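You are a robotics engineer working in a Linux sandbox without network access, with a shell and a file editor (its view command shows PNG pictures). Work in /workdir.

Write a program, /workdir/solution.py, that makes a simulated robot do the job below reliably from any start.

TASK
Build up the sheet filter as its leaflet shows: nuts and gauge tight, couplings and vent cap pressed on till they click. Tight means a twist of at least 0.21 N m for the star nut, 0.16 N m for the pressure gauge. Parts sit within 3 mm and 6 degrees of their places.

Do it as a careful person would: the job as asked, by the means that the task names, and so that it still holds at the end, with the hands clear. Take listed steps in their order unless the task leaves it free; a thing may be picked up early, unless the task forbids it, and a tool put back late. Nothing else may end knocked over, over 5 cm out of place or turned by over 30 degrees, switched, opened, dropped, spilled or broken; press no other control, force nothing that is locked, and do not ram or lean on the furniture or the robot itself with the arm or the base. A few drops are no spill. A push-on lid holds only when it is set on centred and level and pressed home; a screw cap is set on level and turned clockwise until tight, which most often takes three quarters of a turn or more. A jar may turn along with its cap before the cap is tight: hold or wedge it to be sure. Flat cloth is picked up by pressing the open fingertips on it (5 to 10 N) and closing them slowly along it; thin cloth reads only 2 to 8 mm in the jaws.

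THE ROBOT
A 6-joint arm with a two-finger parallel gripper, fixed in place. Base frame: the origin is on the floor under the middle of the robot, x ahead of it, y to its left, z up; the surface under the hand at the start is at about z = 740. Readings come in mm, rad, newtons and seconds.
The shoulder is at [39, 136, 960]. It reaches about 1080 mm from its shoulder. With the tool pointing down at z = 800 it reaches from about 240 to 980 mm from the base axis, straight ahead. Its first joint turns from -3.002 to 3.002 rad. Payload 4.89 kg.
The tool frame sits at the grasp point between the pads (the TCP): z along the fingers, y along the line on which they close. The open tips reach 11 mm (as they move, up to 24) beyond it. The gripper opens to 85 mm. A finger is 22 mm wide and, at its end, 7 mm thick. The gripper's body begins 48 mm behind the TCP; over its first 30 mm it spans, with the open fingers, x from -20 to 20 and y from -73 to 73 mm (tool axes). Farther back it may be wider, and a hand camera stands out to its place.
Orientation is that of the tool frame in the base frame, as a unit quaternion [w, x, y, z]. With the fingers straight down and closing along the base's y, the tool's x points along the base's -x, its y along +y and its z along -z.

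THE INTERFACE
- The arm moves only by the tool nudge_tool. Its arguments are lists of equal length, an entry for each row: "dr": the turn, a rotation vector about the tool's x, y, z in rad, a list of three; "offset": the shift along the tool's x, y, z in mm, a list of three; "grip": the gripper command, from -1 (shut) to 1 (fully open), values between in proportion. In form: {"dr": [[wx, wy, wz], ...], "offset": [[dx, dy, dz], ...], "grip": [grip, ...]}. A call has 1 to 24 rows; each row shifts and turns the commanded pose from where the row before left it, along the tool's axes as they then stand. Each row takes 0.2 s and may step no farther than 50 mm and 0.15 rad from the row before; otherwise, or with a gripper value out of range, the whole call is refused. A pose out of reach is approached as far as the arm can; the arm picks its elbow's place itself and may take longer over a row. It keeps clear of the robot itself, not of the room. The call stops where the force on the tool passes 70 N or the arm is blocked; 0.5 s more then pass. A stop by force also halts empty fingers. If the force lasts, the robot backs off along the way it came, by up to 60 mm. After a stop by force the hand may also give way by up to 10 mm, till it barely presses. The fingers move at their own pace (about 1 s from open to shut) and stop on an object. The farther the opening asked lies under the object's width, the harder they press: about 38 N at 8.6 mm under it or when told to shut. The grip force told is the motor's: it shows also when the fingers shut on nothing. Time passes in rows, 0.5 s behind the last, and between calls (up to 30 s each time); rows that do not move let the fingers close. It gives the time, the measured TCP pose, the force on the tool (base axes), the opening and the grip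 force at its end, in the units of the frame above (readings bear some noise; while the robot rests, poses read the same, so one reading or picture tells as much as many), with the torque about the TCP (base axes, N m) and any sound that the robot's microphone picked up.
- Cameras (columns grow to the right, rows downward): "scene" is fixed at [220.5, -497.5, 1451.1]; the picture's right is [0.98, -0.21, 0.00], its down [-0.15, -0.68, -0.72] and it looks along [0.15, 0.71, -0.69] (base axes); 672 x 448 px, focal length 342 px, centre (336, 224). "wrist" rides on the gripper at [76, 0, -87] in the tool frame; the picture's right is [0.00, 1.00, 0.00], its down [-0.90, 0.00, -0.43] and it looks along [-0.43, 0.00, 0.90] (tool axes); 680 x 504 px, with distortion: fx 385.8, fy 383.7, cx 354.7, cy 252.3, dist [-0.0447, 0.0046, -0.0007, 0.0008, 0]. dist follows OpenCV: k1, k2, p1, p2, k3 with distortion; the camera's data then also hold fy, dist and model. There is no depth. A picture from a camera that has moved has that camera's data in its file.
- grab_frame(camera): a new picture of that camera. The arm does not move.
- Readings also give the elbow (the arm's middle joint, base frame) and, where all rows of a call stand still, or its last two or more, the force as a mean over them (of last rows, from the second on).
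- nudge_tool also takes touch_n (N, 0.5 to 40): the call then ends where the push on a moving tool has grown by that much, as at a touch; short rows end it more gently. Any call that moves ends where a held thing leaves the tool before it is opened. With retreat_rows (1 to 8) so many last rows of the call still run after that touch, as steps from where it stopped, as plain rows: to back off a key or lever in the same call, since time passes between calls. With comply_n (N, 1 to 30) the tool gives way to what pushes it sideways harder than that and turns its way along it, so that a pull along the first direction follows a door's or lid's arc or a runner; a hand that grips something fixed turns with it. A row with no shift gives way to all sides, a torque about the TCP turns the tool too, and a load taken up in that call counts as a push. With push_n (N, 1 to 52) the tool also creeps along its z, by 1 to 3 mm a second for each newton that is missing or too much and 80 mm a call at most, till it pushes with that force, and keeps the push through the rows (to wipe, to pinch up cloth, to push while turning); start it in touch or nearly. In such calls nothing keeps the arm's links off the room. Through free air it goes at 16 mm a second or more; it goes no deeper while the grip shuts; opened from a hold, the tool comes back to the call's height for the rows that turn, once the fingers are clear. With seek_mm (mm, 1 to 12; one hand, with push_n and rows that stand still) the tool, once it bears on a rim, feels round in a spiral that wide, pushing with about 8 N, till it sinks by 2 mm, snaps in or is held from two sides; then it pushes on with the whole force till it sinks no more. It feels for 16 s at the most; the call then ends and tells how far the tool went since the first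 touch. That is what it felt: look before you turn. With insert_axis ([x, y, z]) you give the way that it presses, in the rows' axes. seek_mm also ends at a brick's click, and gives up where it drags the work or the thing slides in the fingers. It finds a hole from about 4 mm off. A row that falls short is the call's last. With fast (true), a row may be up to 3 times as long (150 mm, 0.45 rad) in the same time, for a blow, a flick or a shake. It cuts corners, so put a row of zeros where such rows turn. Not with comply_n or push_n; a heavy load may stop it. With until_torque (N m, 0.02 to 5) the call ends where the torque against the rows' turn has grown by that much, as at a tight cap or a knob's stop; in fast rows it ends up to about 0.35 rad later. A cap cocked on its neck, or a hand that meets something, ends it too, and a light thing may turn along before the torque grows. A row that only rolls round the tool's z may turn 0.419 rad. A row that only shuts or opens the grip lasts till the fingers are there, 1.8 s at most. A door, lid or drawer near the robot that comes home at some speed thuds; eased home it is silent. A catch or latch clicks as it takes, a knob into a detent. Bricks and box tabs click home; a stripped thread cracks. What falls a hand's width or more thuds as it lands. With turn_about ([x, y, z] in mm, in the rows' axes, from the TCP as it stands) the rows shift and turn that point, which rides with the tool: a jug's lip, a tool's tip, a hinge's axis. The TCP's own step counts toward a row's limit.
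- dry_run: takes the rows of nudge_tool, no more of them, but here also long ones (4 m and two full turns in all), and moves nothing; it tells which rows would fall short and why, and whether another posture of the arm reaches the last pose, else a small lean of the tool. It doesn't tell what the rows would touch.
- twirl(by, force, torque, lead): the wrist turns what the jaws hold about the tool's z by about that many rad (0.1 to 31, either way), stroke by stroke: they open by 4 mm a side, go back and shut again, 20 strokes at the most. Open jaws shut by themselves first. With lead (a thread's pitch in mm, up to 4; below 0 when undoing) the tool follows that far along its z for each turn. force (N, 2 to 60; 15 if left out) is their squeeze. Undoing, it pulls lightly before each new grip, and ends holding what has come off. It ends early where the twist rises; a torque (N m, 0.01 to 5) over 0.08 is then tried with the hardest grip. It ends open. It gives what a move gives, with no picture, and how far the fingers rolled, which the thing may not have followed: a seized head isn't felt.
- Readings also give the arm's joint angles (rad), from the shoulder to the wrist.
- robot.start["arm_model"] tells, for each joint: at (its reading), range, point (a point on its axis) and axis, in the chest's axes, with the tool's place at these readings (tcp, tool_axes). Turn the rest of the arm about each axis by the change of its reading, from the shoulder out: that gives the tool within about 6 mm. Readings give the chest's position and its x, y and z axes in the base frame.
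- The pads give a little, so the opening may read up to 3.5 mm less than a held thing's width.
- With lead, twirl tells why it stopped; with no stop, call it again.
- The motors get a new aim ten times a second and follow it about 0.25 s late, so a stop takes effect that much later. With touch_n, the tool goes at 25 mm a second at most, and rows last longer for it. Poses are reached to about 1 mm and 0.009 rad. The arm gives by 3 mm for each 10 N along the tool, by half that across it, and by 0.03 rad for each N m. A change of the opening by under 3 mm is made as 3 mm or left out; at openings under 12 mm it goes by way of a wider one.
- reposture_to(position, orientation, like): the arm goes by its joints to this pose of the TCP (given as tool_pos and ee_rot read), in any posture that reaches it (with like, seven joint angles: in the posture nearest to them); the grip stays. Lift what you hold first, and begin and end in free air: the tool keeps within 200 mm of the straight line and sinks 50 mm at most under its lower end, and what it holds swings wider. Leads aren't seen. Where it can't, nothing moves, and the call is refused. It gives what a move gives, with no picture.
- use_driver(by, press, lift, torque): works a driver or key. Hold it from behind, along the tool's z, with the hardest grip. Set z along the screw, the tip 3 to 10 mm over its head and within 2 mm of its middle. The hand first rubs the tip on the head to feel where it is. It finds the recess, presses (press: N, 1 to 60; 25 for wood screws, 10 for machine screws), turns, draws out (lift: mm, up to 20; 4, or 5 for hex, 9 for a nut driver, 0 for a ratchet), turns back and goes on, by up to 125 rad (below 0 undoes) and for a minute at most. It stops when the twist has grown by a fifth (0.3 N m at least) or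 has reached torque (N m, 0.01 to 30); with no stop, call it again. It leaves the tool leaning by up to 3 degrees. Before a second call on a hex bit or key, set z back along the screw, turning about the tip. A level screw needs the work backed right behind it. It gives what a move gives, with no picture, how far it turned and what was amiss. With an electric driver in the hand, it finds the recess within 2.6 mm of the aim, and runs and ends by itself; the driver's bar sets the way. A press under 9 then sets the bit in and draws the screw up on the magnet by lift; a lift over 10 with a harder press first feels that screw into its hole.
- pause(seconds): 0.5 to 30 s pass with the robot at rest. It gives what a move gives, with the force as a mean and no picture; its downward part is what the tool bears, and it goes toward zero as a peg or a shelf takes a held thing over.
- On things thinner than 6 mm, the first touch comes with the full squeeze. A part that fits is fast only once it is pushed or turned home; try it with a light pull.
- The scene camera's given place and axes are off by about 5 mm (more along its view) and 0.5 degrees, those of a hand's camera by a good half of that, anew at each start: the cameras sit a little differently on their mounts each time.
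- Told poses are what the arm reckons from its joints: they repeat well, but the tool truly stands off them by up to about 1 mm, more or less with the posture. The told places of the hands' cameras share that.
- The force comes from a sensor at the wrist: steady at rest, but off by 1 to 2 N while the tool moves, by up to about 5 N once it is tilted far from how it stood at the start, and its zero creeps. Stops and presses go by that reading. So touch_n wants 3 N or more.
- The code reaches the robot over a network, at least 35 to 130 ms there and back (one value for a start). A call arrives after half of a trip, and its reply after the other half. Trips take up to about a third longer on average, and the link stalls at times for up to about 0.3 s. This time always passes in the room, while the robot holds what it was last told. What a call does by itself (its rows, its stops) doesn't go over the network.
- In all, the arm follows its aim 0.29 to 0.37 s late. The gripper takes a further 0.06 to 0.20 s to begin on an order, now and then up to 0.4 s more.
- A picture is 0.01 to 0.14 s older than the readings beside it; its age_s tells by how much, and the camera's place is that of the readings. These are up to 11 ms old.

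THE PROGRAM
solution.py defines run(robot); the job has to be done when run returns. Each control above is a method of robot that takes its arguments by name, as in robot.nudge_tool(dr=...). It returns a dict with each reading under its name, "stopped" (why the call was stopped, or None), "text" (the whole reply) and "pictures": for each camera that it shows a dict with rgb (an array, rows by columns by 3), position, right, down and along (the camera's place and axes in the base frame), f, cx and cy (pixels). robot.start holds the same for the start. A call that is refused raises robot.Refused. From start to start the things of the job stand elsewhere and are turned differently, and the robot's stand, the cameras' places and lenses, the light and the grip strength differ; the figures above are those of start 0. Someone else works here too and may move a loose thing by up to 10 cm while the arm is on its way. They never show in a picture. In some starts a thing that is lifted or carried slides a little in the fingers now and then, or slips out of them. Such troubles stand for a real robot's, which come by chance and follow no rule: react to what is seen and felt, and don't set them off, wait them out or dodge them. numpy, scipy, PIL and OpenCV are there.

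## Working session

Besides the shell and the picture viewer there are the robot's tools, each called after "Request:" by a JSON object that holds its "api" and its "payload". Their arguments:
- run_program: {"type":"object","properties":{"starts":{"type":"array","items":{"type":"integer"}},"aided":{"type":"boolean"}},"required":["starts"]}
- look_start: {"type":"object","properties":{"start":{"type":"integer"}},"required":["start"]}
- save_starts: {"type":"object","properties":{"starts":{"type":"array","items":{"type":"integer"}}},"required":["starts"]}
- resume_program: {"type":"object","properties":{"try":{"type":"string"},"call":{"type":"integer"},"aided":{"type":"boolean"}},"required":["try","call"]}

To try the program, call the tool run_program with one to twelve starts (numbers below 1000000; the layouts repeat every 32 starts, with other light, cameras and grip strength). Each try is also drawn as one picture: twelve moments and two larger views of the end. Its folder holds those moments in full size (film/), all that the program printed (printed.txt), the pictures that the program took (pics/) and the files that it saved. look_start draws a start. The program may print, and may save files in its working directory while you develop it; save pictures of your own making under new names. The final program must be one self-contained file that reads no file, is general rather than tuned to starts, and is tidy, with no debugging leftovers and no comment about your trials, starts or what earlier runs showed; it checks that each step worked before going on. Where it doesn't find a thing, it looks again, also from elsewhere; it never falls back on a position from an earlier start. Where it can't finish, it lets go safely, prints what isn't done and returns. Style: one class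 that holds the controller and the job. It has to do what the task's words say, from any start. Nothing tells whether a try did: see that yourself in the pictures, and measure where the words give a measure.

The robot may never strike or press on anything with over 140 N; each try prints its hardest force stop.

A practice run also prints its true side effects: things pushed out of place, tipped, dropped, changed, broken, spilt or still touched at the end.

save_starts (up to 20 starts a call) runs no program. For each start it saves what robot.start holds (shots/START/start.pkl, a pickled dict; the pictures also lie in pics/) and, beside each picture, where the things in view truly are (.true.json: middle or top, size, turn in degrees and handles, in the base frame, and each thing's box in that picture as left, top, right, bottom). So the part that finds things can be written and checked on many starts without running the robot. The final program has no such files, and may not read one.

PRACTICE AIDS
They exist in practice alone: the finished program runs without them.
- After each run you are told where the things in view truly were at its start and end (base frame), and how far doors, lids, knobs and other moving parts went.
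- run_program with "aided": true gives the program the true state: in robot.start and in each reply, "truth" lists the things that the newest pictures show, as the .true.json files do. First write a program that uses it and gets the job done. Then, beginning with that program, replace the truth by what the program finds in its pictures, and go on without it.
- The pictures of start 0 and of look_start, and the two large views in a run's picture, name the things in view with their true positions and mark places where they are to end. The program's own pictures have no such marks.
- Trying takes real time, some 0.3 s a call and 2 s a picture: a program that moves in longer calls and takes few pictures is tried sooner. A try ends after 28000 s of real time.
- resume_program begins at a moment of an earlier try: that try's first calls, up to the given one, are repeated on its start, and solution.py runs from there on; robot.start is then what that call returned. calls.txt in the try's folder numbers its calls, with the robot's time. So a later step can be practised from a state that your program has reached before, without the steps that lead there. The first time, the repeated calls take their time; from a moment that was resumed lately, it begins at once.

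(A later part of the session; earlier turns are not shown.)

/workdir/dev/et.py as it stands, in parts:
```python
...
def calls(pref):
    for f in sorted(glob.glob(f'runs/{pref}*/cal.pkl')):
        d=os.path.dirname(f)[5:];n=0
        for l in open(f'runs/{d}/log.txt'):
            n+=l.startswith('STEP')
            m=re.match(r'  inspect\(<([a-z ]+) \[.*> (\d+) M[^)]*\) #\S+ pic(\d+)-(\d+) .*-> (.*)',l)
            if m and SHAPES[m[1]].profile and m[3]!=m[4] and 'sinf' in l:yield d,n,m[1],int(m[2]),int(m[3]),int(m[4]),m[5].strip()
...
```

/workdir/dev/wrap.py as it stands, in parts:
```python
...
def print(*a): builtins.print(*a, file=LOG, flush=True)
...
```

Request:
{"api": "run_program", "payload": {"starts": [200,201,202,203,204,205,206,207,208]}}

```text
start 200: the program ran to its end; ended at 1460 s after 570 calls; force stops 0; side effects: none; picture: runs/043_start200/film.png
truly, at the start (base frame, mm): filter sheet middle [401.0, 490.0, 754.0], turned -52.0 degrees; filter plate middle [787.0, 96.0, 746.0], turned 134.0 degrees; filter sheet middle [465.0, 541.0, 754.0], turned -52.0 degrees; filter plate middle [766.0, 400.0, 746.0], turned 138.0 degrees; filter sheet middle [529.0, 592.0, 754.0], turned -52.0 degrees; filter plate middle [599.0, 160.0, 746.0], turned -131.0 degrees; filter sheet middle [593.0, 643.0, 754.0], turned -52.0 degrees; pressure cover middle [939.0, 241.0, 752.0], turned 54.0 degrees; thrust collar middle [713.0, 197.0, 744.0], turned -54.0 degrees; thrust collar middle [833.0, 423.0, 744.0], turned 25.0 degrees; star nut middle [760.0, 294.0, 750.0], turned -118.0 degrees; star nut middle [787.0, 213.0, 750.0], turned 58.0 degrees; pressure gauge middle [345.0, 434.0, 755.0], turned 83.0 degrees; hose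 coupling middle [464.0, 661.0, 750.0], turned 39.0 degrees; hose coupling middle [230.0, 666.0, 750.0], turned -132.0 degrees; vent cap middle [453.0, 736.0, 749.0], turned -166.0 degrees
truly, at the end (base frame, mm): filter sheet middle [633.0, 421.0, 828.0], turned 135.0 degrees; filter plate middle [633.0, 421.0, 788.0], turned 135.0 degrees; filter sheet middle [633.0, 421.0, 796.0], turned 135.0 degrees; filter plate middle [633.0, 422.0, 804.0], turned 135.0 degrees; filter sheet middle [632.0, 421.0, 780.0], turned 135.0 degrees; filter plate middle [633.0, 422.0, 820.0], turned 135.0 degrees; filter sheet middle [632.0, 422.0, 812.0], turned 135.0 degrees; pressure cover middle [633.0, 421.0, 842.0], turned -45.0 degrees; thrust collar middle [669.0, 384.0, 848.0], turned 23.0 degrees; thrust collar middle [595.0, 457.0, 848.0], turned -39.0 degrees; star nut middle [596.0, 458.0, 863.0], turned -96.0 degrees; star nut middle [669.0, 384.0, 863.0], turned 32.0 degrees; pressure gauge middle [580.0, 369.0, 785.0], turned 96.0 degrees; hose coupling middle [538.0, 411.0, 792.0], turned -151.0 degrees; hose coupling middle [623.0, 326.0, 792.0], turned 11.0 degrees; vent cap middle [633.0, 421.0, 853.0], turned 98.0 degrees
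sheet: the sheet slipped out of the fingers
collar: the collar slipped out of the fingers
nut: the nut slipped out of the fingers
The filter is built up.

start 201: the program ran to its end; ended at 1364 s after 505 calls; force stops 0; side effects: none; picture: runs/043_start201/film.png
truly, at the start (base frame, mm): filter sheet middle [350.0, 399.0, 754.0], turned -49.0 degrees; filter plate middle [662.0, 395.0, 746.0], turned -40.0 degrees; filter sheet middle [412.0, 453.0, 754.0], turned -49.0 degrees; filter plate middle [705.0, -92.0, 746.0], turned -47.0 degrees; filter sheet middle [474.0, 506.0, 754.0], turned -49.0 degrees; filter plate middle [466.0, 34.0, 746.0], turned 54.0 degrees; filter sheet middle [536.0, 560.0, 754.0], turned -49.0 degrees; pressure cover middle [791.0, 265.0, 752.0], turned -14.0 degrees; thrust collar middle [809.0, 24.0, 744.0], turned -129.0 degrees; star nut middle [649.0, 77.0, 750.0], turned -4.0 degrees; star nut middle [859.0, 109.0, 750.0], turned 121.0 degrees; pressure gauge middle [427.0, 200.0, 755.0], turned 117.0 degrees; hose coupling middle [357.0, 268.0, 750.0], turned 124.0 degrees; hose coupling middle [479.0, 739.0, 750.0], turned 178.0 degrees; vent cap middle [404.0, 699.0, 749.0], turned -53.0 degrees; mash bag middle [863.0, -84.0, 766.0], turned -45.0 degrees
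truly, at the end (base frame, mm): filter sheet middle [597.0, 315.0, 780.0], turned -45.0 degrees; filter plate middle [597.0, 316.0, 788.0], turned -45.0 degrees; filter sheet middle [598.0, 315.0, 796.0], turned -45.0 degrees; filter plate middle [597.0, 315.0, 804.0], turned -45.0 degrees; filter sheet middle [597.0, 315.0, 828.0], turned -45.0 degrees; filter plate middle [597.0, 315.0, 820.0], turned -45.0 degrees; filter sheet middle [598.0, 314.0, 812.0], turned -45.0 degrees; pressure cover middle [597.0, 315.0, 842.0], turned -45.0 degrees; thrust collar middle [561.0, 352.0, 848.0], turned 39.0 degrees; thrust collar middle [634.0, 278.0, 848.0], turned -161.0 degrees; star nut middle [561.0, 351.0, 863.0], turned -46.0 degrees; star nut middle [634.0, 278.0, 863.0], turned 105.0 degrees; pressure gauge middle [545.0, 262.0, 785.0], turned 161.0 degrees; hose coupling middle [503.0, 305.0, 792.0], turned -65.0 degrees; hose coupling middle [587.0, 220.0, 792.0], turned -35.0 degrees; vent cap middle [597.0, 315.0, 853.0], turned 160.0 degrees
The filter is built up.

start 202: the program ran to its end; ended at 1303 s after 503 calls; force stops 0; side effects: none; picture: runs/043_start202/film.png
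truly, at the start (base frame, mm): filter sheet middle [399.0, 488.0, 754.0], turned -36.0 degrees; filter plate middle [469.0, 303.0, 746.0], turned -151.0 degrees; filter sheet middle [447.0, 554.0, 754.0], turned -36.0 degrees; filter plate middle [670.0, 80.0, 746.0], turned -96.0 degrees; filter sheet middle [496.0, 620.0, 754.0], turned -36.0 degrees; filter plate middle [715.0, 251.0, 746.0], turned 26.0 degrees; filter sheet middle [544.0, 686.0, 754.0], turned -36.0 degrees; pressure cover middle [713.0, 516.0, 752.0], turned 137.0 degrees; thrust collar middle [602.0, 216.0, 744.0], turned -52.0 degrees; star nut middle [832.0, 216.0, 750.0], turned -118.0 degrees; star nut middle [857.0, 384.0, 750.0], turned 84.0 degrees; pressure gauge middle [354.0, 425.0, 755.0], turned -3.0 degrees; hose coupling middle [288.0, 586.0, 750.0], turned -32.0 degrees; hose coupling middle [360.0, 631.0, 750.0], turned -134.0 degrees; vent cap middle [511.0, 470.0, 749.0], turned -40.0 degrees
truly, at the end (base frame, mm): filter sheet middle [633.0, 421.0, 796.0], turned -45.0 degrees; filter plate middle [633.0, 420.0, 788.0], turned 135.0 degrees; filter sheet middle [633.0, 421.0, 812.0], turned -45.0 degrees; filter plate middle [632.0, 421.0, 804.0], turned 135.0 degrees; filter sheet middle [633.0, 421.0, 780.0], turned -45.0 degrees; filter plate middle [633.0, 422.0, 820.0], turned -45.0 degrees; filter sheet middle [634.0, 421.0, 828.0], turned -45.0 degrees; pressure cover middle [633.0, 421.0, 842.0], turned 135.0 degrees; thrust collar middle [596.0, 457.0, 848.0], turned 156.0 degrees; thrust collar middle [669.0, 384.0, 848.0], turned -115.0 degrees; star nut middle [669.0, 384.0, 863.0], turned -160.0 degrees; star nut middle [596.0, 458.0, 863.0], turned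 26.0 degrees; pressure gauge middle [580.0, 369.0, 785.0], turned 7.0 degrees; hose coupling middle [538.0, 411.0, 792.0], turned 165.0 degrees; hose coupling middle [623.0, 326.0, 792.0], turned 2.0 degrees; vent cap middle [633.0, 421.0, 853.0], turned -114.0 degrees
collar: the collar slipped out of the fingers
blue coupling: the blue coupling slipped out of the fingers
The filter is built up.

start 203: the program ran to its end; ended at 1376 s after 549 calls; force stops 0; side effects: none; picture: runs/043_start203/film.png
truly, at the start (base frame, mm): filter sheet middle [430.0, 403.0, 754.0], turned -41.0 degrees; filter plate middle [486.0, 193.0, 746.0], turned -41.0 degrees; filter sheet middle [483.0, 465.0, 754.0], turned -41.0 degrees; filter plate middle [826.0, 130.0, 746.0], turned 33.0 degrees; filter sheet middle [537.0, 527.0, 754.0], turned -41.0 degrees; filter plate middle [892.0, 296.0, 746.0], turned -18.0 degrees; filter sheet middle [590.0, 589.0, 754.0], turned -41.0 degrees; pressure cover middle [1080.0, 233.0, 752.0], turned -33.0 degrees; thrust collar middle [997.0, 150.0, 744.0], turned -136.0 degrees; thrust collar middle [833.0, 386.0, 744.0], turned -15.0 degrees; star nut middle [754.0, 194.0, 750.0], turned -123.0 degrees; star nut middle [738.0, -77.0, 750.0], turned 73.0 degrees; pressure gauge middle [532.0, 692.0, 755.0], turned 140.0 degrees; hose coupling middle [460.0, 665.0, 750.0], turned 52.0 degrees; hose coupling middle [360.0, 382.0, 750.0], turned -39.0 degrees
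truly, at the end (base frame, mm): filter sheet middle [703.0, 350.0, 780.0], turned -45.0 degrees; filter plate middle [703.0, 351.0, 788.0], turned -45.0 degrees; filter sheet middle [703.0, 351.0, 812.0], turned -45.0 degrees; filter plate middle [703.0, 350.0, 804.0], turned -45.0 degrees; filter sheet middle [704.0, 350.0, 828.0], turned -45.0 degrees; filter plate middle [704.0, 350.0, 820.0], turned -45.0 degrees; filter sheet middle [704.0, 349.0, 796.0], turned -45.0 degrees; pressure cover middle [705.0, 350.0, 842.0], turned -45.0 degrees; thrust collar middle [666.0, 386.0, 848.0], turned 179.0 degrees; thrust collar middle [740.0, 313.0, 848.0], turned -77.0 degrees; star nut middle [740.0, 313.0, 863.0], turned -143.0 degrees; star nut middle [667.0, 387.0, 863.0], turned 18.0 degrees; pressure gauge middle [651.0, 298.0, 785.0], turned 141.0 degrees; hose coupling middle [608.0, 340.0, 792.0], turned -149.0 degrees; hose coupling middle [693.0, 255.0, 792.0], turned -162.0 degrees; vent cap middle [705.0, 350.0, 853.0], turned 84.0 degrees
blue plate: the jaws did not close on the blue plate
The filter is built up.

start 204: the program ran to its end; ended at 1412 s after 549 calls; force stops 0; side effects: none; picture: runs/043_start204/film.png
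truly, at the start (base frame, mm): filter sheet middle [269.0, 407.0, 754.0], turned -61.0 degrees; filter plate middle [677.0, 78.0, 746.0], turned 43.0 degrees; filter sheet middle [340.0, 447.0, 754.0], turned -61.0 degrees; filter plate middle [429.0, 220.0, 746.0], turned -42.0 degrees; filter sheet middle [411.0, 488.0, 754.0], turned -61.0 degrees; filter plate middle [905.0, 179.0, 746.0], turned -16.0 degrees; filter sheet middle [483.0, 528.0, 754.0], turned -61.0 degrees; pressure cover middle [747.0, 251.0, 752.0], turned -95.0 degrees; thrust collar middle [943.0, 334.0, 744.0], turned 21.0 degrees; thrust collar middle [388.0, 124.0, 744.0], turned -21.0 degrees; star nut middle [753.0, 35.0, 750.0], turned -128.0 degrees; star nut middle [723.0, 390.0, 750.0], turned -119.0 degrees; pressure gauge middle [216.0, 552.0, 755.0], turned 20.0 degrees; hose coupling middle [285.0, 568.0, 750.0], turned 123.0 degrees; hose coupling middle [493.0, 750.0, 750.0], turned 55.0 degrees; vent cap middle [327.0, 691.0, 749.0], turned -47.0 degrees
truly, at the end (base frame, mm): filter sheet middle [562.0, 350.0, 796.0], turned 135.0 degrees; filter plate middle [562.0, 349.0, 788.0], turned -45.0 degrees; filter sheet middle [562.0, 350.0, 780.0], turned 135.0 degrees; filter plate middle [562.0, 349.0, 804.0], turned -45.0 degrees; filter sheet middle [563.0, 350.0, 812.0], turned 135.0 degrees; filter plate middle [562.0, 350.0, 820.0], turned -45.0 degrees; filter sheet middle [562.0, 350.0, 828.0], turned 135.0 degrees; pressure cover middle [562.0, 350.0, 842.0], turned 135.0 degrees; thrust collar middle [526.0, 387.0, 848.0], turned -39.0 degrees; thrust collar middle [599.0, 313.0, 848.0], turned -111.0 degrees; star nut middle [525.0, 387.0, 863.0], turned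 -154.0 degrees; star nut middle [599.0, 313.0, 863.0], turned -170.0 degrees; pressure gauge middle [510.0, 298.0, 785.0], turned 18.0 degrees; hose coupling middle [467.0, 340.0, 792.0], turned -105.0 degrees; hose coupling middle [552.0, 256.0, 792.0], turned -98.0 degrees; vent cap middle [562.0, 350.0, 853.0], turned 168.0 degrees
sheet: the sheet slipped out of the fingers
collar: the collar slipped out of the fingers
The filter is built up.

start 205: the program ran to its end; ended at 1453 s after 550 calls; force stops 0; side effects: none; picture: runs/043_start205/film.png
truly, at the start (base frame, mm): filter sheet middle [228.0, 469.0, 754.0], turned -59.0 degrees; filter plate middle [465.0, 178.0, 746.0], turned 121.0 degrees; filter sheet middle [299.0, 512.0, 754.0], turned -59.0 degrees; filter plate middle [974.0, 309.0, 746.0], turned 59.0 degrees; filter sheet middle [369.0, 554.0, 754.0], turned -59.0 degrees; filter plate middle [552.0, 56.0, 746.0], turned -136.0 degrees; filter sheet middle [439.0, 597.0, 754.0], turned -59.0 degrees; pressure cover middle [820.0, 294.0, 752.0], turned -137.0 degrees; thrust collar middle [554.0, 195.0, 744.0], turned 10.0 degrees; thrust collar middle [662.0, 127.0, 744.0], turned 65.0 degrees; star nut middle [656.0, 294.0, 750.0], turned -107.0 degrees; star nut middle [746.0, 338.0, 750.0], turned -131.0 degrees; pressure gauge middle [116.0, 609.0, 755.0], turned -161.0 degrees; hose coupling middle [408.0, 767.0, 750.0], turned -120.0 degrees; hose coupling middle [612.0, 558.0, 750.0], turned 78.0 degrees; vent cap middle [442.0, 714.0, 749.0], turned -89.0 degrees
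truly, at the end (base frame, mm): filter sheet middle [563.0, 421.0, 828.0], turned 135.0 degrees; filter plate middle [562.0, 421.0, 820.0], turned 135.0 degrees; filter sheet middle [563.0, 420.0, 780.0], turned 135.0 degrees; filter plate middle [562.0, 420.0, 804.0], turned -45.0 degrees; filter sheet middle [562.0, 421.0, 796.0], turned 135.0 degrees; filter plate middle [562.0, 421.0, 788.0], turned 135.0 degrees; filter sheet middle [563.0, 421.0, 812.0], turned 135.0 degrees; pressure cover middle [563.0, 421.0, 842.0], turned 135.0 degrees; thrust collar middle [525.0, 457.0, 848.0], turned -45.0 degrees; thrust collar middle [599.0, 385.0, 848.0], turned 21.0 degrees; star nut middle [599.0, 384.0, 863.0], turned -132.0 degrees; star nut middle [525.0, 457.0, 863.0], turned -131.0 degrees; pressure gauge middle [510.0, 368.0, 785.0], turned 162.0 degrees; hose coupling middle [467.0, 411.0, 792.0], turned -31.0 degrees; hose coupling middle [552.0, 326.0, 792.0], turned -39.0 degrees; vent cap middle [563.0, 421.0, 853.0], turned 175.0 degrees
The filter is built up.

start 206: the program ran to its end; ended at 1446 s after 542 calls; force stops 0; side effects: none; picture: runs/043_start206/film.png
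truly, at the start (base frame, mm): filter sheet middle [446.0, 488.0, 754.0], turned -44.0 degrees; filter plate middle [705.0, 243.0, 746.0], turned -62.0 degrees; filter sheet middle [502.0, 547.0, 754.0], turned -44.0 degrees; filter plate middle [783.0, 288.0, 746.0], turned -45.0 degrees; filter sheet middle [559.0, 606.0, 754.0], turned -44.0 degrees; filter plate middle [760.0, 519.0, 746.0], turned 148.0 degrees; filter sheet middle [616.0, 666.0, 754.0], turned -44.0 degrees; pressure cover middle [889.0, 339.0, 752.0], turned -145.0 degrees; thrust collar middle [573.0, 98.0, 744.0], turned -14.0 degrees; pressure gauge middle [612.0, 797.0, 755.0], turned 121.0 degrees; hose coupling middle [546.0, 364.0, 750.0], turned -53.0 degrees; hose coupling middle [496.0, 742.0, 750.0], turned -7.0 degrees; vent cap middle [310.0, 489.0, 749.0], turned -131.0 degrees; sheet rest middle [531.0, 577.0, 746.0], turned -44.0 degrees
truly, at the end (base frame, mm): filter sheet middle [668.0, 457.0, 780.0], turned -45.0 degrees; filter plate middle [668.0, 457.0, 820.0], turned -45.0 degrees; filter sheet middle [668.0, 456.0, 796.0], turned -45.0 degrees; filter plate middle [668.0, 456.0, 804.0], turned -45.0 degrees; filter sheet middle [669.0, 457.0, 812.0], turned -45.0 degrees; filter plate middle [668.0, 457.0, 788.0], turned 135.0 degrees; filter sheet middle [669.0, 456.0, 828.0], turned -45.0 degrees; pressure cover middle [668.0, 457.0, 842.0], turned 135.0 degrees; thrust collar middle [705.0, 419.0, 848.0], turned -23.0 degrees; thrust collar middle [632.0, 494.0, 848.0], turned -68.0 degrees; star nut middle [631.0, 493.0, 863.0], turned 148.0 degrees; star nut middle [705.0, 419.0, 863.0], turned -17.0 degrees; pressure gauge middle [616.0, 404.0, 785.0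], turned 121.0 degrees; hose coupling middle [573.0, 446.0, 792.0], turned 173.0 degrees; hose coupling middle [658.0, 361.0, 792.0], turned 159.0 degrees; vent cap middle [668.0, 457.0, 853.0], turned 136.0 degrees
blue plate: the jaws did not close on the blue plate
The filter is built up.

start 207: the program ran to its end; ended at 1341 s after 533 calls; force stops 1, the hardest at 70 N; side effects: none; picture: runs/043_start207/film.png
truly, at the start (base frame, mm): filter sheet middle [310.0, 365.0, 754.0], turned -51.0 degrees; filter plate middle [456.0, 110.0, 746.0], turned 172.0 degrees; filter sheet middle [374.0, 417.0, 754.0], turned -51.0 degrees; filter plate middle [662.0, 36.0, 746.0], turned -129.0 degrees; filter sheet middle [437.0, 469.0, 754.0], turned -51.0 degrees; filter plate middle [988.0, 153.0, 746.0], turned 1.0 degrees; filter sheet middle [500.0, 521.0, 754.0], turned -51.0 degrees; pressure cover middle [791.0, 222.0, 752.0], turned 0.0 degrees; thrust collar middle [541.0, 171.0, 744.0], turned 110.0 degrees; thrust collar middle [743.0, 3.0, 744.0], turned 50.0 degrees; star nut middle [686.0, 407.0, 750.0], turned -95.0 degrees; star nut middle [670.0, 149.0, 750.0], turned 145.0 degrees; pressure gauge middle [415.0, 288.0, 755.0], turned -38.0 degrees; hose coupling middle [357.0, 548.0, 750.0], turned -82.0 degrees; hose coupling middle [505.0, 607.0, 750.0], turned 138.0 degrees; vent cap middle [262.0, 323.0, 749.0], turned 3.0 degrees
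truly, at the end (base frame, mm): filter sheet middle [598.0, 315.0, 812.0], turned -45.0 degrees; filter plate middle [598.0, 314.0, 820.0], turned 135.0 degrees; filter sheet middle [597.0, 315.0, 780.0], turned -45.0 degrees; filter plate middle [598.0, 314.0, 804.0], turned 135.0 degrees; filter sheet middle [597.0, 316.0, 796.0], turned -45.0 degrees; filter plate middle [597.0, 315.0, 788.0], turned -45.0 degrees; filter sheet middle [597.0, 315.0, 828.0], turned -45.0 degrees; pressure cover middle [598.0, 315.0, 842.0], turned -45.0 degrees; thrust collar middle [635.0, 278.0, 848.0], turned 67.0 degrees; thrust collar middle [561.0, 352.0, 848.0], turned 20.0 degrees; star nut middle [634.0, 278.0, 863.0], turned -124.0 degrees; star nut middle [561.0, 352.0, 863.0], turned 113.0 degrees; pressure gauge middle [545.0, 263.0, 785.0], turned 0.0 degrees; hose coupling middle [503.0, 305.0, 792.0], turned 130.0 degrees; hose coupling middle [588.0, 220.0, 792.0], turned -80.0 degrees; vent cap middle [598.0, 315.0, 853.0], turned -82.0 degrees
blue plate: the fingers met something on their way to the blue plate
The filter is built up.

start 208: the program ran to its end; ended at 1327 s after 519 calls; force stops 0; side effects: none; picture: runs/043_start208/film.png
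truly, at the start (base frame, mm): filter sheet middle [323.0, 359.0, 754.0], turned -37.0 degrees; filter plate middle [757.0, 212.0, 746.0], turned -53.0 degrees; filter sheet middle [372.0, 425.0, 754.0], turned -37.0 degrees; filter plate middle [685.0, 79.0, 746.0], turned -37.0 degrees; filter sheet middle [421.0, 491.0, 754.0], turned -37.0 degrees; filter plate middle [967.0, 143.0, 746.0], turned 34.0 degrees; filter sheet middle [470.0, 557.0, 754.0], turned -37.0 degrees; pressure cover middle [833.0, 278.0, 752.0], turned -47.0 degrees; thrust collar middle [476.0, 85.0, 744.0], turned 172.0 degrees; thrust collar middle [584.0, 140.0, 744.0], turned 156.0 degrees; star nut middle [719.0, 332.0, 750.0], turned 87.0 degrees; star nut middle [871.0, 163.0, 750.0], turned -12.0 degrees; pressure gauge middle [583.0, 445.0, 755.0], turned -118.0 degrees; hose coupling middle [221.0, 485.0, 750.0], turned -156.0 degrees; hose coupling middle [502.0, 687.0, 750.0], turned 87.0 degrees; vent cap middle [667.0, 353.0, 749.0], turned -7.0 degrees
truly, at the end (base frame, mm): filter sheet middle [597.0, 316.0, 796.0], turned -45.0 degrees; filter plate middle [598.0, 314.0, 820.0], turned -45.0 degrees; filter sheet middle [597.0, 315.0, 780.0], turned -45.0 degrees; filter plate middle [598.0, 315.0, 804.0], turned -45.0 degrees; filter sheet middle [598.0, 315.0, 812.0], turned -45.0 degrees; filter plate middle [598.0, 316.0, 788.0], turned -45.0 degrees; filter sheet middle [598.0, 315.0, 828.0], turned -45.0 degrees; pressure cover middle [598.0, 315.0, 842.0], turned -45.0 degrees; thrust collar middle [635.0, 278.0, 848.0], turned 137.0 degrees; thrust collar middle [560.0, 351.0, 848.0], turned 112.0 degrees; star nut middle [634.0, 278.0, 863.0], turned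 106.0 degrees; star nut middle [561.0, 351.0, 863.0], turned -20.0 degrees; pressure gauge middle [545.0, 262.0, 785.0], turned -97.0 degrees; hose coupling middle [502.0, 305.0, 792.0], turned -34.0 degrees; hose coupling middle [588.0, 220.0, 792.0], turned -110.0 degrees; vent cap middle [598.0, 315.0, 853.0], turned -87.0 degrees
red plate: the jaws did not close on the red plate
The filter is built up.
```

View /workdir/runs/043_start207/film.png

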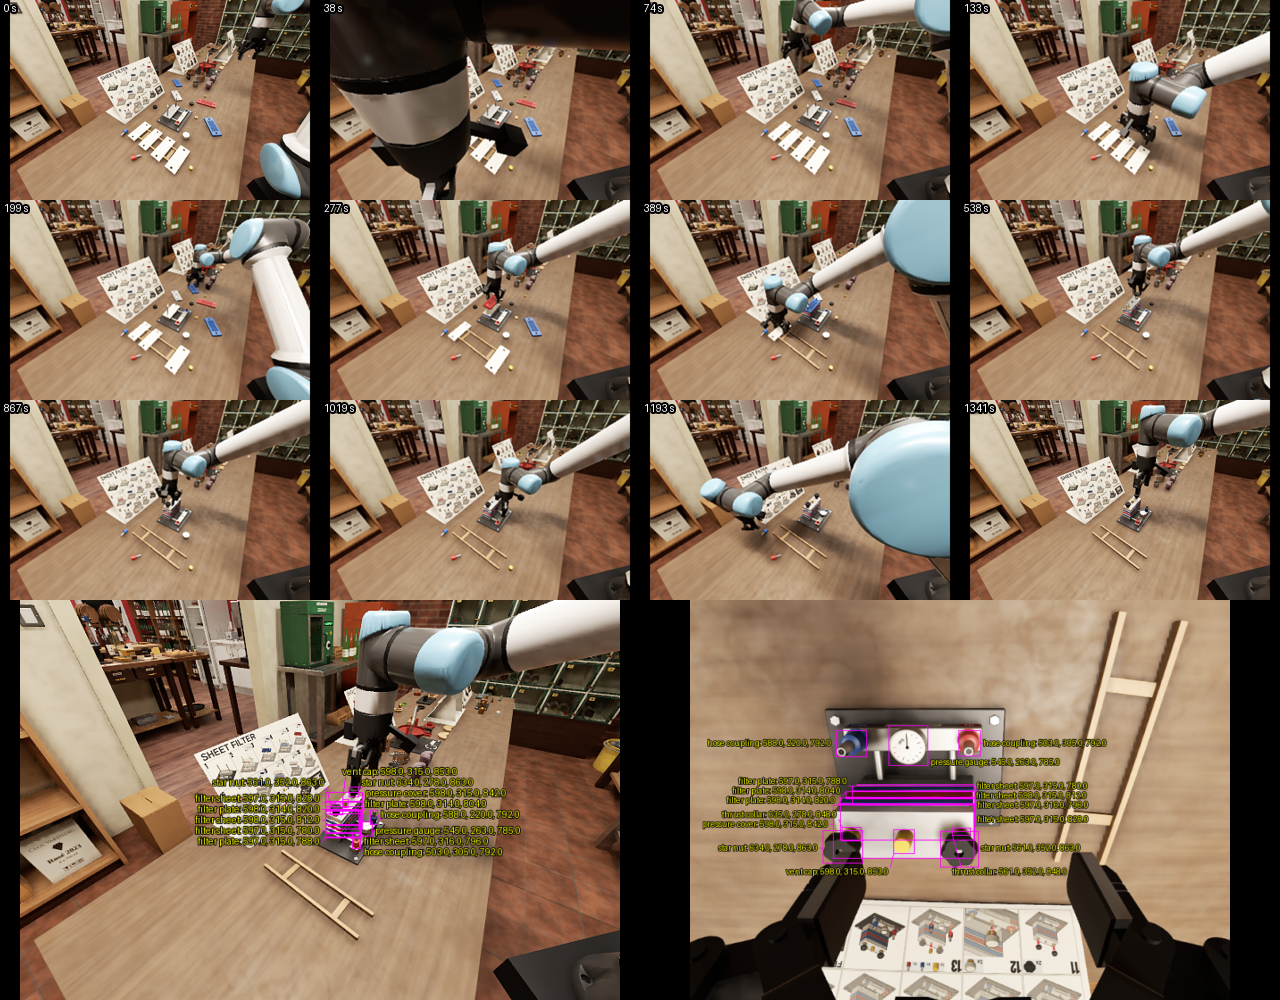

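```bash
cd /workdir; cat runs/043_start207/printed.txt; cat runs/039_start78/printed.txt; grep -l -i "70 N\|force on the tool passed\|stopped by force" runs/03*/log.txt; grep -h "stopped in row" runs/03*/log.txt | sed -E 's/.*stopped in row [0-9]+: //' | cut -c1-50 | sort | uniq -c; grep -v "nudge_tool$\|grab_frame$" runs/043_start207/calls.txt | head
```

```text
blue plate: the fingers met something on their way to the blue plate
The filter is built up.
The filter is built up.
runs/030_start13/log.txt
runs/030_start15/log.txt
runs/030_start17/log.txt
runs/030_start18/log.txt
runs/030_start25/log.txt
runs/030_start4/log.txt
runs/030_start9/log.txt
runs/033_start48/log.txt
runs/033_start53/log.txt
runs/033_start56/log.txt
runs/033_start59/log.txt
runs/033_start63/log.txt
runs/037_start61/log.txt
runs/037_start68/log.txt
runs/037_start77/log.txt
runs/037_start93/log.txt
    165 it sank and bears again, or is held from two sides
    771 the force on the tool changed by as much as was as
      1 the force on the tool passed its limit at 70 N (th
      4 the force on the tool passed its limit at 74 N (th
     14 the held thing left the tool; the commanded pose i
255 592.5 s twirl
256 656.2 s twirl
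257 706.0 s twirl
278 809.9 s twirl
279 866.6 s twirl
280 917.1 s twirl
```

```bash
cd /workdir; grep -B5 -A3 "passed its limit" runs/03*/log.txt | sed -E 's/runs.//; s/.log.txt//' | cut -c1-230 | head -70
```

```text
030_start4-  shove(<collar [719.2 371.2 749.5] z[-77 -64   0] yaw-50 sinf>) #899-899 RAISED the collar is out of the hand's reach
030_start4-collar: the collar is out of the hand's reach
030_start4-  recover() #899-901 pic294-294 t=1882 cpu=0.0 ->  
030_start4-  inspect(<collar [719.2 371.2 749.5] z[-77 -64   0] yaw-50 sinf> 120 M [0. 0. 1.]) #901-905 pic294-296 t=1888 cpu=2.3 -> <collar [741.2 301.8 749.5] z[-87 -50   0] yaw-60 sinf> 
030_start4-  inspect(<collar [741.2 301.8 749.5] z[-87 -50   0] yaw-60 sinf> 120 M [0. 0. 1.]) #905-910 pic296-298 t=1901 cpu=3.4 -> <collar [803.3 331.6 749.5] z[64 77  0] yaw140 sinf> 
030_start4:      #911 nudge_tool {} p=[822.7 353.7 840.7] F=[-1.3 -3.3  5.3] w=0.0 gf=0.1 stopped in row 17: the force on the tool passed its limit at 74 N (the 
030_start4:   TRAVEL from [765.1 256.5 869.5] to [819.1 357.8 794.6] [ 12.9 804.7  65.6 -47.3  53.4  78.3] now [ 12.1 801.5 110.7 -45.7  54.3  77.5] clock: 1917.2 | tool_pos: [822.7, 353.7, 840.7] | ee_rot: [-0.31, 0.359, 0.869, 0
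030_start4:  shove(<collar [803.3 331.6 749.5] z[64 77  0] yaw140 sinf>) #910-911 RAISED the arm did not get where it was sent: stopped in row 17: the force on the tool passed its limit at 74 N (the readings are from after the sto
030_start4:collar: the arm did not get where it was sent: stopped in row 17: the force on the tool passed its limit at 74 N (the readings are from after the stop); the commanded pose is now the measured one
030_start4-  recover() #911-913 pic298-298 t=1919 cpu=0.0 ->  
030_start4-  inspect(<collar [803.3 331.6 749.5] z[64 77  0] yaw140 sinf> 120 M [0. 0. 1.]) #913-918 pic298-300 t=1926 cpu=2.6 -> <collar [740.4 279.7 749.5] z[ 77 -64   0] yaw50 sinf> 
030_start4-  inspect(<collar [740.4 279.7 749.5] z[ 77 -64   0] yaw50 sinf> 120 M [0. 0. 1.]) #918-922 pic300-302 t=1935 cpu=2.4 -> <collar [743.5 274.6 749.5] z[-64  77   0] yaw-140 sinf> 
--
033_start53-      #490 nudge_tool {'push_n': 9, 'seek_mm': 4} p=[623.5 396.7 805.7] F=[0.4 0.3 0.8] w=20.8 gf=47.3 stopped in row 3: it sank and bears again, or is held from two sides;  
033_start53-  put_on(blue coupling) #485-490 pic79-80 t=1268 cpu=0.2 ->  
033_start53-      #495 nudge_tool {'touch_n': 4} p=[624.2 396.5 843.2] F=[0.8 0.1 1.1] w=0.0 gf=37.4 stopped in row 7: the force on the tool changed by as much as was aske 
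033_start53-  feel_top(blue coupling) #492-495 pic80-80 t=1274 cpu=0.1 -> 4.31 
033_start53-      #496 nudge_tool {'push_n': 28} p=[625.2 397.  841.4] F=[-0.9 -0.5 26.5] w=0.0 gf=37.8  
033_start53:      #497 nudge_tool {'push_n': 40} p=[625.9 397.1 837.8] F=[0.9 0.1 1.9] w=0.0 gf=38.3 stopped in row 3: the force on the tool passed its limit at 70 N (the  heard: snap
033_start53-  make_fast(blue coupling) #490-498 pic80-80 t=1278 cpu=0.1 ->  
033_start53-  do_step(blue coupling) #441-498 pic69-80 t=1278 cpu=14.2 ->  
033_start53-  inspect(<red coupling [534.5 885.1 750.3] z[98 17  0] yaw100 s0.45> 120 M [0. 0. 1.]) #498-502 pic80-82 t=1286 cpu=1.7 -> <red coupling [532.5 884.7 750.3] z[98 17  0] yaw100 s0.45> 
```

```bash
cd /workdir; python - <<'E'
for r in ('043_start207','043_start208'):
    L=[l.split() for l in open(f'runs/{r}/calls.txt')]
    out=[];t=0
    for l in L:
        out.append(('G' if l[3]=='grab_frame' else '%.1f'%(float(l[1])-t)));t=float(l[1])
    print(r,' '.join(out[-135:]))
    print(' '.join(out[66:125]))
E
```

```text
043_start207 1.3 1.3 1.0 2.1 1.4 1.3 0.8 1.3 1.1 1.2 2.1 1.8 1.3 0.9 1.2 1.1 1.5 2.0 1.3 1.2 0.9 0.8 0.9 0.9 1.4 0.9 1.5 1.5 2.0 1.0 4.1 G 1.9 G 3.1 1.2 1.7 1.8 5.0 G 1.6 1.2 7.1 1.3 0.8 1.3 1.3 1.9 0.9 1.8 0.9 1.1 5.3 G 2.0 G 12.3 4.4 1.3 1.4 1.7 4.3 2.0 0.9 1.1 0.8 1.3 3.7 G 2.0 G 2.2 2.7 1.3 1.4 2.1 5.6 1.2 G 1.3 1.6 6.2 1.8 1.9 1.2 0.9 1.3 1.2 1.7 1.5 1.8 1.2 1.3 1.0 5.8 G 2.0 G 4.9 1.2 1.5 1.4 5.6 0.8 2.1 0.9 1.0 0.9 1.5 5.8 G 2.0 G 4.5 1.3 1.4 2.1 3.9 G 1.3 1.4 7.2 1.9 1.8 1.1 0.9 1.3 1.2 1.8 1.9 1.8 1.5 1.1 1.4 1.9
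1.7 1.2 4.2 G 1.4 5.0 1.2 0.9 1.3 4.6 G 2.0 G 7.4 1.0 1.5 2.1 2.9 2.1 0.9 1.2 1.1 1.2 1.9 G 2.0 G 6.0 1.2 1.5 1.4 5.5 G 1.3 4.9 1.2 0.9 1.2 3.0 G 2.0 G 7.3 1.1 1.6 2.0 4.6 G 1.4 4.3 1.2 0.9 1.6 5.0 G 2.0 G 6.3 1.2
043_start208 2.0 1.3 1.2 1.3 1.1 2.1 2.0 1.3 1.2 0.9 1.1 1.0 1.7 1.7 2.0 1.1 1.8 3.5 G 2.0 G 3.8 1.0 1.5 1.8 3.6 G 1.3 1.8 6.5 1.1 0.8 1.4 1.4 2.0 0.9 1.8 0.9 1.1 7.6 2.7 G 2.0 G 10.5 1.2 1.5 2.0 3.2 2.1 1.0 1.3 0.9 2.9 1.5 G 2.0 G 9.7 1.1 1.5 1.4 3.9 2.1 0.8 1.3 0.9 2.8 3.6 G 2.1 G 5.5 1.0 1.7 2.1 4.9 G 1.4 1.4 8.0 1.9 1.8 1.5 0.9 1.3 1.0 1.7 1.5 1.8 1.9 2.1 1.1 4.2 G 1.9 G 3.7 4.1 1.2 1.5 2.1 5.3 2.1 0.9 1.2 0.9 1.2 6.2 1.5 G 2.3 G 4.7 1.2 1.5 1.4 4.5 G 1.4 1.6 5.0 1.9 1.8 1.3 0.9 1.3 1.2 1.8 1.9 1.9 1.4 1.1 1.5 1.9
1.3 0.9 1.4 4.5 G 2.0 G 8.1 1.3 1.6 2.1 5.7 0.9 G 1.3 4.9 1.2 0.9 1.1 4.1 G 2.0 G 5.2 1.1 1.7 1.6 4.2 G 1.4 4.5 1.1 0.9 1.6 4.1 G 2.1 G 6.4 1.1 1.5 1.2 1.3 0.9 1.6 6.0 1.1 G 2.0 G 10.1 G 2.0 G 4.6 1.1 1.7 2.4 4.9
```

```bash
cd /workdir; grep -A4 -E "take\(<.*(plate|sheet|cover).*RAISED" runs/03[37]*/log.txt | sed -E 's/runs.//; s/.log.txt//' | grep -E "take|inspect" | cut -c1-260
```

```text
037_start65:  take(<blue plate [602.5 349.7 744.8] z[-12 -13  98] yaw-42 sinf> <G [599.6 346.6 768. ] z[ 12  13 -98] o58 d9.5 p0 sq1>) #149-153 RAISED the fingers met something on their way to the blue plate w=58.1 gf=0.1 F=[0.1, -0.6, -0.5]
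037_start65-  inspect(<blue plate [602.5 349.7 744.8] z[-12 -13  98] yaw-42 sinf> 120 M [0. 0. 1.]) #155-160 pic43-45 t=363 cpu=4.4 -> <blue plate [602.5 349.6 744.8] z[-12 -14  98] yaw138 sinf> 
037_start65:  take(<blue plate [602.5 349.6 744.8] z[-12 -14  98] yaw138 sinf> <G [599.6 346.4 768. ] z[ 12  14 -98] o58 d9.5 p0 sq1>) #160-165 RAISED the fingers met something on their way to the blue plate w=58.1 gf=0.0 F=[0.6, -0.5, -0.5]
037_start65-  inspect(<blue plate [602.5 349.6 744.8] z[-12 -14  98] yaw138 sinf> 120 M [0. 0. 1.]) #167-173 pic45-47 t=395 cpu=4.9 -> <blue plate [602.4 349.8 744.8] z[-12 -14  98] yaw-42 sinf> 
037_start73:  take(<blue plate [466.8  33.6 740. ] z[  0   0 100] yaw-126 s1.00> <G [466.8  33.6 763.6] z[   0    0 -100] o65 d9.5 p0 sq1>) #133-137 RAISED the fingers met something on their way to the blue plate w=65.3 gf=0.1 F=[1.0, -0.1, 0.1]
037_start73-  inspect(<blue plate [466.8  33.6 740. ] z[  0   0 100] yaw-126 s1.00> 120 M [0. 0. 1.]) #139-144 pic43-45 t=313 cpu=2.4 ->  
037_start73-  inspect(<blue plate [466.8  33.6 740. ] z[  0   0 100] yaw-126 s1.00> 250 M [0. 0. 1.]) #144-148 pic45-47 t=320 cpu=1.9 -> <blue plate [430.   -4.1 740. ] z[  0   0 100] yaw-126 s1.00> 
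```

```bash
cd /workdir; sed -n 140,420p solution.py
```

```text
    """The part in the frame of a tool with that pose."""
    return part._replace(place=(part.place - place) @ axes, axes=axes.T @ part.axes)


def levelled(part):
    """The part set level on the table."""
    return part._replace(place=np.array([*part.place[:2], TABLE]), axes=turn(UP * bearing(part.axes[:, 0])))


def upturned(part):
    """The part with its foot where its top is."""
    return part._replace(place=part.place + SHAPES[part.kind].height * part.axes[:, 2], axes=part.axes * [1, -1, -1])


def is_on_edge(part):
    return not SHAPES[part.kind].profile and abs(part.axes[2, 1]) > 0.8


def settled(part):
    """The part as it must lie if it is nearly level, or nearly on the table."""
    if part.axes[2, 2] > 0.998:
        part = part._replace(axes=turn(UP * bearing(part.axes[:, 0])))
    aloft = points_of(part)[:, 2].min() - TABLE
    return part._replace(place=part.place - aloft * UP) if aloft < 2.5 else part


# ---------------------------------------------------------------- pictures

View = namedtuple("View", "origin axes camera soft tints weight")
Fit = namedtuple("Fit", "place axes hits mount")
CELL, ZONE_CORNER, ZONE_CELLS = 2.0, np.array([-620.0, -420.0, 0.0]), (600, 400)


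def tints(rgb):
    """How much each pixel looks red, blue, yellow, white, black and dark, in 64ths, against the table's wood."""
    log = np.log(cv2.GaussianBlur(rgb, (0, 0), 0.6) + 12)
    colour = np.stack([log[..., 0] - log[..., 1], log[..., 1] - log[..., 2], log[..., 1]], -1)
    wood = colour[(np.abs(colour[..., :2] - 0.2).max(-1) < 0.12) & (colour[..., 2] > 4.2)]
    wood = np.median(wood, 0) if len(wood) > 5000 else np.float32([0.2, 0.2, 4.9])
    warm, gold, light = np.moveaxis(colour - wood, -1, 0)
    blue = ramp(-warm - gold, 0.55, 0.75)
    grey = ramp(-warm - gold, 0.12, 0.25) * (1 - blue)
    found = {"red": ramp(warm - np.maximum(gold, 0), 0.17, 0.35), "blue": blue,
             "yellow": ramp(gold - 0.5 * np.maximum(warm, 0), 0.12, 0.3), "white": grey * ramp(light, -0.2, 0.1),
             "black": np.maximum(grey * ramp(-light, -0.1, 0.2), ramp(-light, 0.8, 1.2)), "dark": 5.7 - log.max(-1)}
    return {name: np.uint8(np.clip(64 * image + 0.5, 0, 255)) for name, image in found.items()}


def shade(view, tint):
    return view.tints[tint] / np.float32(64)


def make_view(picture, mount):
    """A wrist picture without its distortion; weight is zero on the open fingers and toward the horizon."""
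    size = picture["rgb"].shape[1::-1]
    fx, fy = picture["f"], picture.get("fy", picture["f"])
    camera = np.array([[fx, 0, picture["cx"]], [0, fy, picture["cy"]], [0, 0, 1]])
    maps = cv2.initUndistortRectifyMap(camera, np.array(picture.get("dist", np.zeros(5)), float), None, camera, size,
                                       cv2.CV_32FC1)
    rgb = cv2.remap(picture["rgb"], *maps, cv2.INTER_CUBIC, borderMode=cv2.BORDER_REPLICATE).astype(np.float32)
    axes = np.column_stack([picture["right"], picture["down"], picture["along"]])
    rays = np.dstack([*np.meshgrid(*map(np.arange, size)), np.ones(size[::-1])]) @ np.linalg.inv(camera).T
    weight = ramp(-(rays @ axes[2]) / length(rays), 0.35, 0.6) * ((rays[..., 1] < 0.12) | (np.abs(rays[..., 0]) < 0.28))
    view = View(np.array(picture["position"], float), axes, camera, np.sqrt(rgb + 4), tints(rgb), np.float32(weight))
    return remount(view, mount)


def remount(view, mount):
    return view._replace(origin=view.origin + view.axes @ mount[:3], axes=view.axes @ turn(mount[3:6]))


def project(view, points):
    local = (points - view.origin) @ view.axes @ view.camera.T
    return np.clip(local[..., :2] / np.maximum(local[..., 2:], 1.0), -5000, 5000)


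def unproject(view, pixel, height):
    ray = view.axes @ np.linalg.solve(view.camera, [*pixel, 1])
    return view.origin + ray * (height - view.origin[2]) / min(ray[2], -1e-3)


def lookup(image, pixels, how=cv2.INTER_LINEAR):
    rows = np.float32(pixels).reshape(-1, pixels.shape[-2], 2)
    return cv2.remap(image, rows, None, how).reshape(pixels.shape[:-1] + image.shape[2:])


def best_views(views, place, radius, count=3):
    """The views that show the place and most of what is round it, the fullest and sharpest first."""
    around = place + ring(0, 0, 0, radius, 12)[:, :3]
    shown = np.array([lookup(view.weight, project(view, around)).mean() for view in views])
    merit = shown ** 3 / [length(view.origin - place) for view in views]
    return [views[k] for k in np.argsort(-merit)[:count] if shown[k] > 0.7]


def mosaic(views, tint, frame, height):
    """The mean of a tint over the views, on a level plane round the filter, and how much the views weigh there."""
    total, corner = 0, frame.place + frame.axes @ ZONE_CORNER + height * UP
    for view in views:
        plane = np.column_stack([CELL * frame.axes[:, :2], corner - view.origin])
        total += cv2.warpPerspective(cv2.merge([shade(view, tint) * view.weight, view.weight]),
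                                     view.camera @ view.axes.T @ plane, ZONE_CELLS, flags=cv2.WARP_INVERSE_MAP + 1)
    return total[..., 0] / (total[..., 1] + 1e-9), total[..., 1]


def patches(views, tint, radius, frame, top):
    """Places up to a height at which the views agree on a round patch of the tint, the clearest first."""
    heights, contrast = np.arange(4.0, top, 4.0), []
    for height in heights:
        mean, weight = mosaic(views, tint, frame, height)
        seen = np.float32(weight > 0.05)
        inner, outer = (cv2.GaussianBlur(mean * seen, (0, 0), blur) / (cv2.GaussianBlur(seen, (0, 0), blur) + 1e-6)
                        for blur in (0.5 * radius / CELL, 1.4 * radius / CELL))
        contrast.append((inner - outer) * ramp(weight, 0.7, 1.4) - 0.0005 * height)
    best, level = np.max(contrast, 0), np.argmax(contrast, 0)
    rows, columns = np.nonzero((best > 0.11) & (best == cv2.dilate(best, np.ones((int(radius) // 2 * 2 + 3,) * 2))))
    local = ZONE_CORNER + np.column_stack([CELL * columns, CELL * rows, heights[level[rows, columns]]])
    return (frame.place + local @ frame.axes.T)[np.argsort(-best[rows, columns])]


def find_edges(view, points, tangents, normals, span):
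    """Pixels of the first clear edge met along each normal, the normals in the picture, and which were found."""
    at = project(view, points)
    along = project(view, points + tangents) - at
    across = along[:, ::-1] * [1, -1] / (length(along)[:, None] + 1e-9)
    scale = np.sum((project(view, points + normals) - at) * across, 1)
    across *= np.sign(scale)[:, None]
    reach = np.clip(np.abs(scale) * span, 2.0, 30.0)
    steps = np.arange(-reach.max() - 1, reach.max() + 1.01, 0.25)
    line = at[:, None] + steps[None, :, None] * across[:, None]
    beside = across[:, None, ::-1] * [1, -1]
    profile = sum(lookup(view.soft, line + k * beside, cv2.INTER_CUBIC) for k in (-1, 0, 1)) / 3
    slope = length(np.gradient(cv2.GaussianBlur(profile, (13, 1), 2.0), axis=1)) * 4
    middle = slope[:, 1:-1] * (np.abs(steps[1:-1]) <= reach[:, None])
    peak = (middle >= slope[:, :-2]) & (middle > slope[:, 2:]) & (middle > 0.3)
    peak &= middle >= 0.4 * (middle * peak).max(1, keepdims=True)
    i, k = np.arange(len(at)), peak.argmax(1) + 1
    left, top, right = slope[i, k - 1], slope[i, k], slope[i, k + 1]
    shift = steps[k] + 0.125 * np.clip((left - right) / np.minimum(left - 2 * top + right, -1e-6), -1, 1)
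    inside = np.all((at > 4) & (at < np.array(view.weight.shape[::-1]) - 5), 1)
    return at + shift[:, None] * across, across, peak.any(1) & inside


def solve(residual, x, spread, scale):
    """Robust Gauss-Newton fit of x, which the given spreads hold near zero."""
    for _ in range(4):
        r = residual(x)
        jacobian = np.column_stack([(residual(x + step) - r) * 1e3 for step in np.diag(spread * 1e-3)])
        weight = 1 / (1 + (r / scale) ** 2) ** 2
        normal = jacobian.T @ (jacobian * weight[:, None]) + np.eye(len(x))
        x = x - spread * np.linalg.solve(normal, jacobian.T @ (r * weight) + x / spread)
    return x


def fit_outline(views, outline, place, axes, spread, spans):
    """Lays an outline on the pictures' edges, looking as far as each span in turn. As far as spread lets each, it
    fits the shift (3), the turn (3), the outline's growth and, if spread goes on, the camera's mount (6)."""
    spread = np.array(spread, float) + 1e-6
    x = np.zeros(len(spread))

    def posed(x):
        turned = axes @ turn(x[3:6])
        normals = outline[:, 3:] @ turned.T
        return place + axes @ x[:3] + outline[:, :3] @ turned.T + x[6] * normals, turned[:, 2], normals

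    def mounted(x):
        return [remount(view, x[7:]) for view in views] if len(x) > 7 else views

    def residual(x):
        points = posed(x)[0]
        return np.concatenate([np.sum((project(view, points) - edges) * across, 1) * clear
                               for view, (edges, across, clear) in zip(mounted(x), found)])

    for span in spans:
        points, up, normals = posed(x)
        found = [find_edges(view, points, np.cross(up, normals), normals, span) for view in mounted(x)]
        x = solve(residual, x, spread, max(0.8, 0.6 * span * views[0].camera[0, 0] / length(place - views[0].origin)))
    hits = np.concatenate([clear for _, _, clear in found]) & (np.abs(residual(x)) < 1.0)
    return Fit(place + axes @ x[:3], axes @ turn(x[3:6]), hits.mean(), x[7:])


def edge_field(soft):
    """Per pixel the doubled direction of the colour's change as a complex number, of size 1 on a clear edge."""
    soft = cv2.GaussianBlur(soft, (0, 0), 0.8)
    change = cv2.Sobel(soft, -1, 1, 0, scale=1 / 8) + 1j * cv2.Sobel(soft, -1, 0, 1, scale=1 / 8)
    strength = np.sum(np.abs(change) ** 2, -1)
    return np.sum(change ** 2, -1) / (cv2.dilate(strength, np.ones((3, 3))) + 0.1)


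def edge_marks(view, points, tangents):
    """The pixels of edge points, and the factors that turn the edge field there into agreement."""
    at = project(view, points)
    along = (project(view, points + tangents) - at) @ [1, 1j]
    return at, -(np.conj(along) / (np.abs(along) + 1e-9)) ** 2


def find_base(view):
    """The filter's frame from its red and blue disc, or None."""
    discs = []
    for tint in ("red", "blue"):
        _, _, stats, middles = cv2.connectedComponentsWithStats(np.uint8(shade(view, tint) * view.weight > 0.4))
        areas = stats[:, cv2.CC_STAT_AREA]
        discs.append([unproject(view, middle, TABLE + 31) for middle in middles[(areas > 30) & (areas < 2500)]])
    fits = []
    for red, blue in product(*discs):
        if abs(length(blue - red) - 120) < 14:
            axes = turn(UP * bearing(blue - red))
            fits.append(fit_outline([view], BASE_EDGES, (red + blue) / 2 - axes @ [0, -74, 31], axes,
                                    [8, 8, 4, 0, 0, 0.08, 0.3], (12, 7, 4, 2)))
    return max((fit for fit in fits if fit.hits > 0.5), key=lambda fit: fit.hits, default=None)


def find_leaflet(views, frame):
    """The middle of the leaflet's front edge on the table, and its axes."""
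    white, weight = mosaic(views, "white", frame, 0)
    best, cells = None, np.dstack([*np.meshgrid(*[np.arange(-115, 116)] * 2), np.zeros((231, 231))])
    for angle in np.radians(np.arange(-6, 6.1, 1)):
        local = turn(UP * angle)
        columns, rows, _ = np.moveaxis(cells @ local, -1, 0)
        inner = (np.abs(columns) < 105) & (rows > 0) & (rows < 8)
        outer = (np.abs(columns) < 113) & (rows > -4) & (rows < 8)
        score = cv2.filter2D(white * (weight > 0.3), -1, np.float32(2.5 * inner - 1.5 * outer) / inner.sum())
        row, column = np.unravel_index(score.argmax(), score.shape)
        if best is None or score.max() > best.score:
            place = frame.place + frame.axes @ (ZONE_CORNER + [CELL * column, CELL * row, 0])
            best = Part("leaflet", place, frame.axes @ local, score.max())
    return best


def dark_spots(view, count=80):
    """The rays to the clearest small dark spots of a picture, each so long that it sinks by 1."""
    spots = 0
    for blur in (2, 3.2, 5):
        dark = cv2.GaussianBlur(shade(view, "dark"), (0, 0), blur)
        xx, yy, xy = (cv2.Sobel(dark, -1, *order, scale=blur ** 2 / 4) for order in ((2, 0), (0, 2), (1, 1)))
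        spots = np.maximum(spots, -(xx + yy) / 2 - np.hypot((xx - yy) / 2, xy))
    rows, columns = np.nonzero((spots > 0.02) & (spots == cv2.dilate(spots, np.ones((9, 9)))) & (view.weight > 0))
    rays = np.column_stack([columns, rows, np.ones(len(rows))]) @ (view.axes @ np.linalg.inv(view.camera)).T
    return (rays / -rays[:, 2:])[np.argsort(-spots[rows, columns])[:count]]


def is_facing(normal, sight):
    return np.vecdot(normal, sight) > 0.35 * length(sight)


def guess_faces(view, top):
    """Poses of a flat part's face, up to a height, that put its holes on two dark spots and its rim on edges."""
    field = edge_field(cv2.GaussianBlur(view.soft, (0, 0), 3))
    field, rim, guesses = cv2.merge([field.real, -field.imag]), FLAT_RIM[::3], []
    pitch, roll = np.radians(np.arange(-48, 49, 6)), np.radians(np.arange(-90, 91, 10))[:, None]
    rise, run = HOLE_SPACING * np.sin(pitch), HOLE_SPACING * np.cos(pitch)
    for a, b in combinations(dark_spots(view), 2):
        along, aside = b @ (b - a) / length(b - a), np.cross(b, b - a)[2] / length(b - a)
        depth = (rise * along + np.sqrt(np.maximum(run ** 2 - (rise * aside) ** 2, 0))) / length(b - a)
        holes = view.origin + np.array([depth[:, None] * a, (depth - rise)[:, None] * b])
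        holes = holes[:, (holes[..., 2].min(0) > TABLE - 8) & (holes[..., 2].max(0) < TABLE + top), None]
        if not holes.size:
            continue
        places, x = holes.mean(0), (holes[1] - holes[0]) / length(holes[1] - holes[0])[..., None]
        level = heading(bearing(x) + np.pi / 2)
        y = level * np.cos(roll) + np.cross(x, level) * np.sin(roll)
        frames = np.stack(np.broadcast_arrays(x, y, np.cross(x, y)), -2)
        at, factor = edge_marks(view, places[:, None] + rim[:, :3] @ frames, np.cross(UP, rim[:, 3:]) @ frames)
        agreement = np.vecdot(lookup(field, at), np.stack([factor.real, factor.imag], -1)).mean(-1)
        agreement *= is_facing(frames[..., 2, :], view.origin - places)
        i, j = np.unravel_index(agreement.argmax(), agreement.shape)
        guesses.append(Part("face", places[i, 0], frames[i, j].T, agreement[i, j]))
    return sorted((guess for guess in guesses if guess.score > 0.3), key=lambda guess: -guess.score)[:8]


def find_flats(views, top):
    """Sheets, plates and the cover, level or leaning, as far as two views or more show their face."""
    found = []
    for view in views:
        for guess in guess_faces(view, top):
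            if any(length(guess.place - part.place) < 25 and part.score > 0.85 for part in found):
                continue
            fit = fit_outline([view], FLAT_FACE, guess.place, guess.axes, [5, 5, 15, 0.25, 0.15, 0.05, 0.3],
                              (7, 5, 3, 2, 1))
            facing = [other for other in views if is_facing(fit.axes[:, 2], other.origin - fit.place)]
            seen = best_views(facing, fit.place, 45)
            if len(seen) < 2 or fit.hits < 0.45:
```

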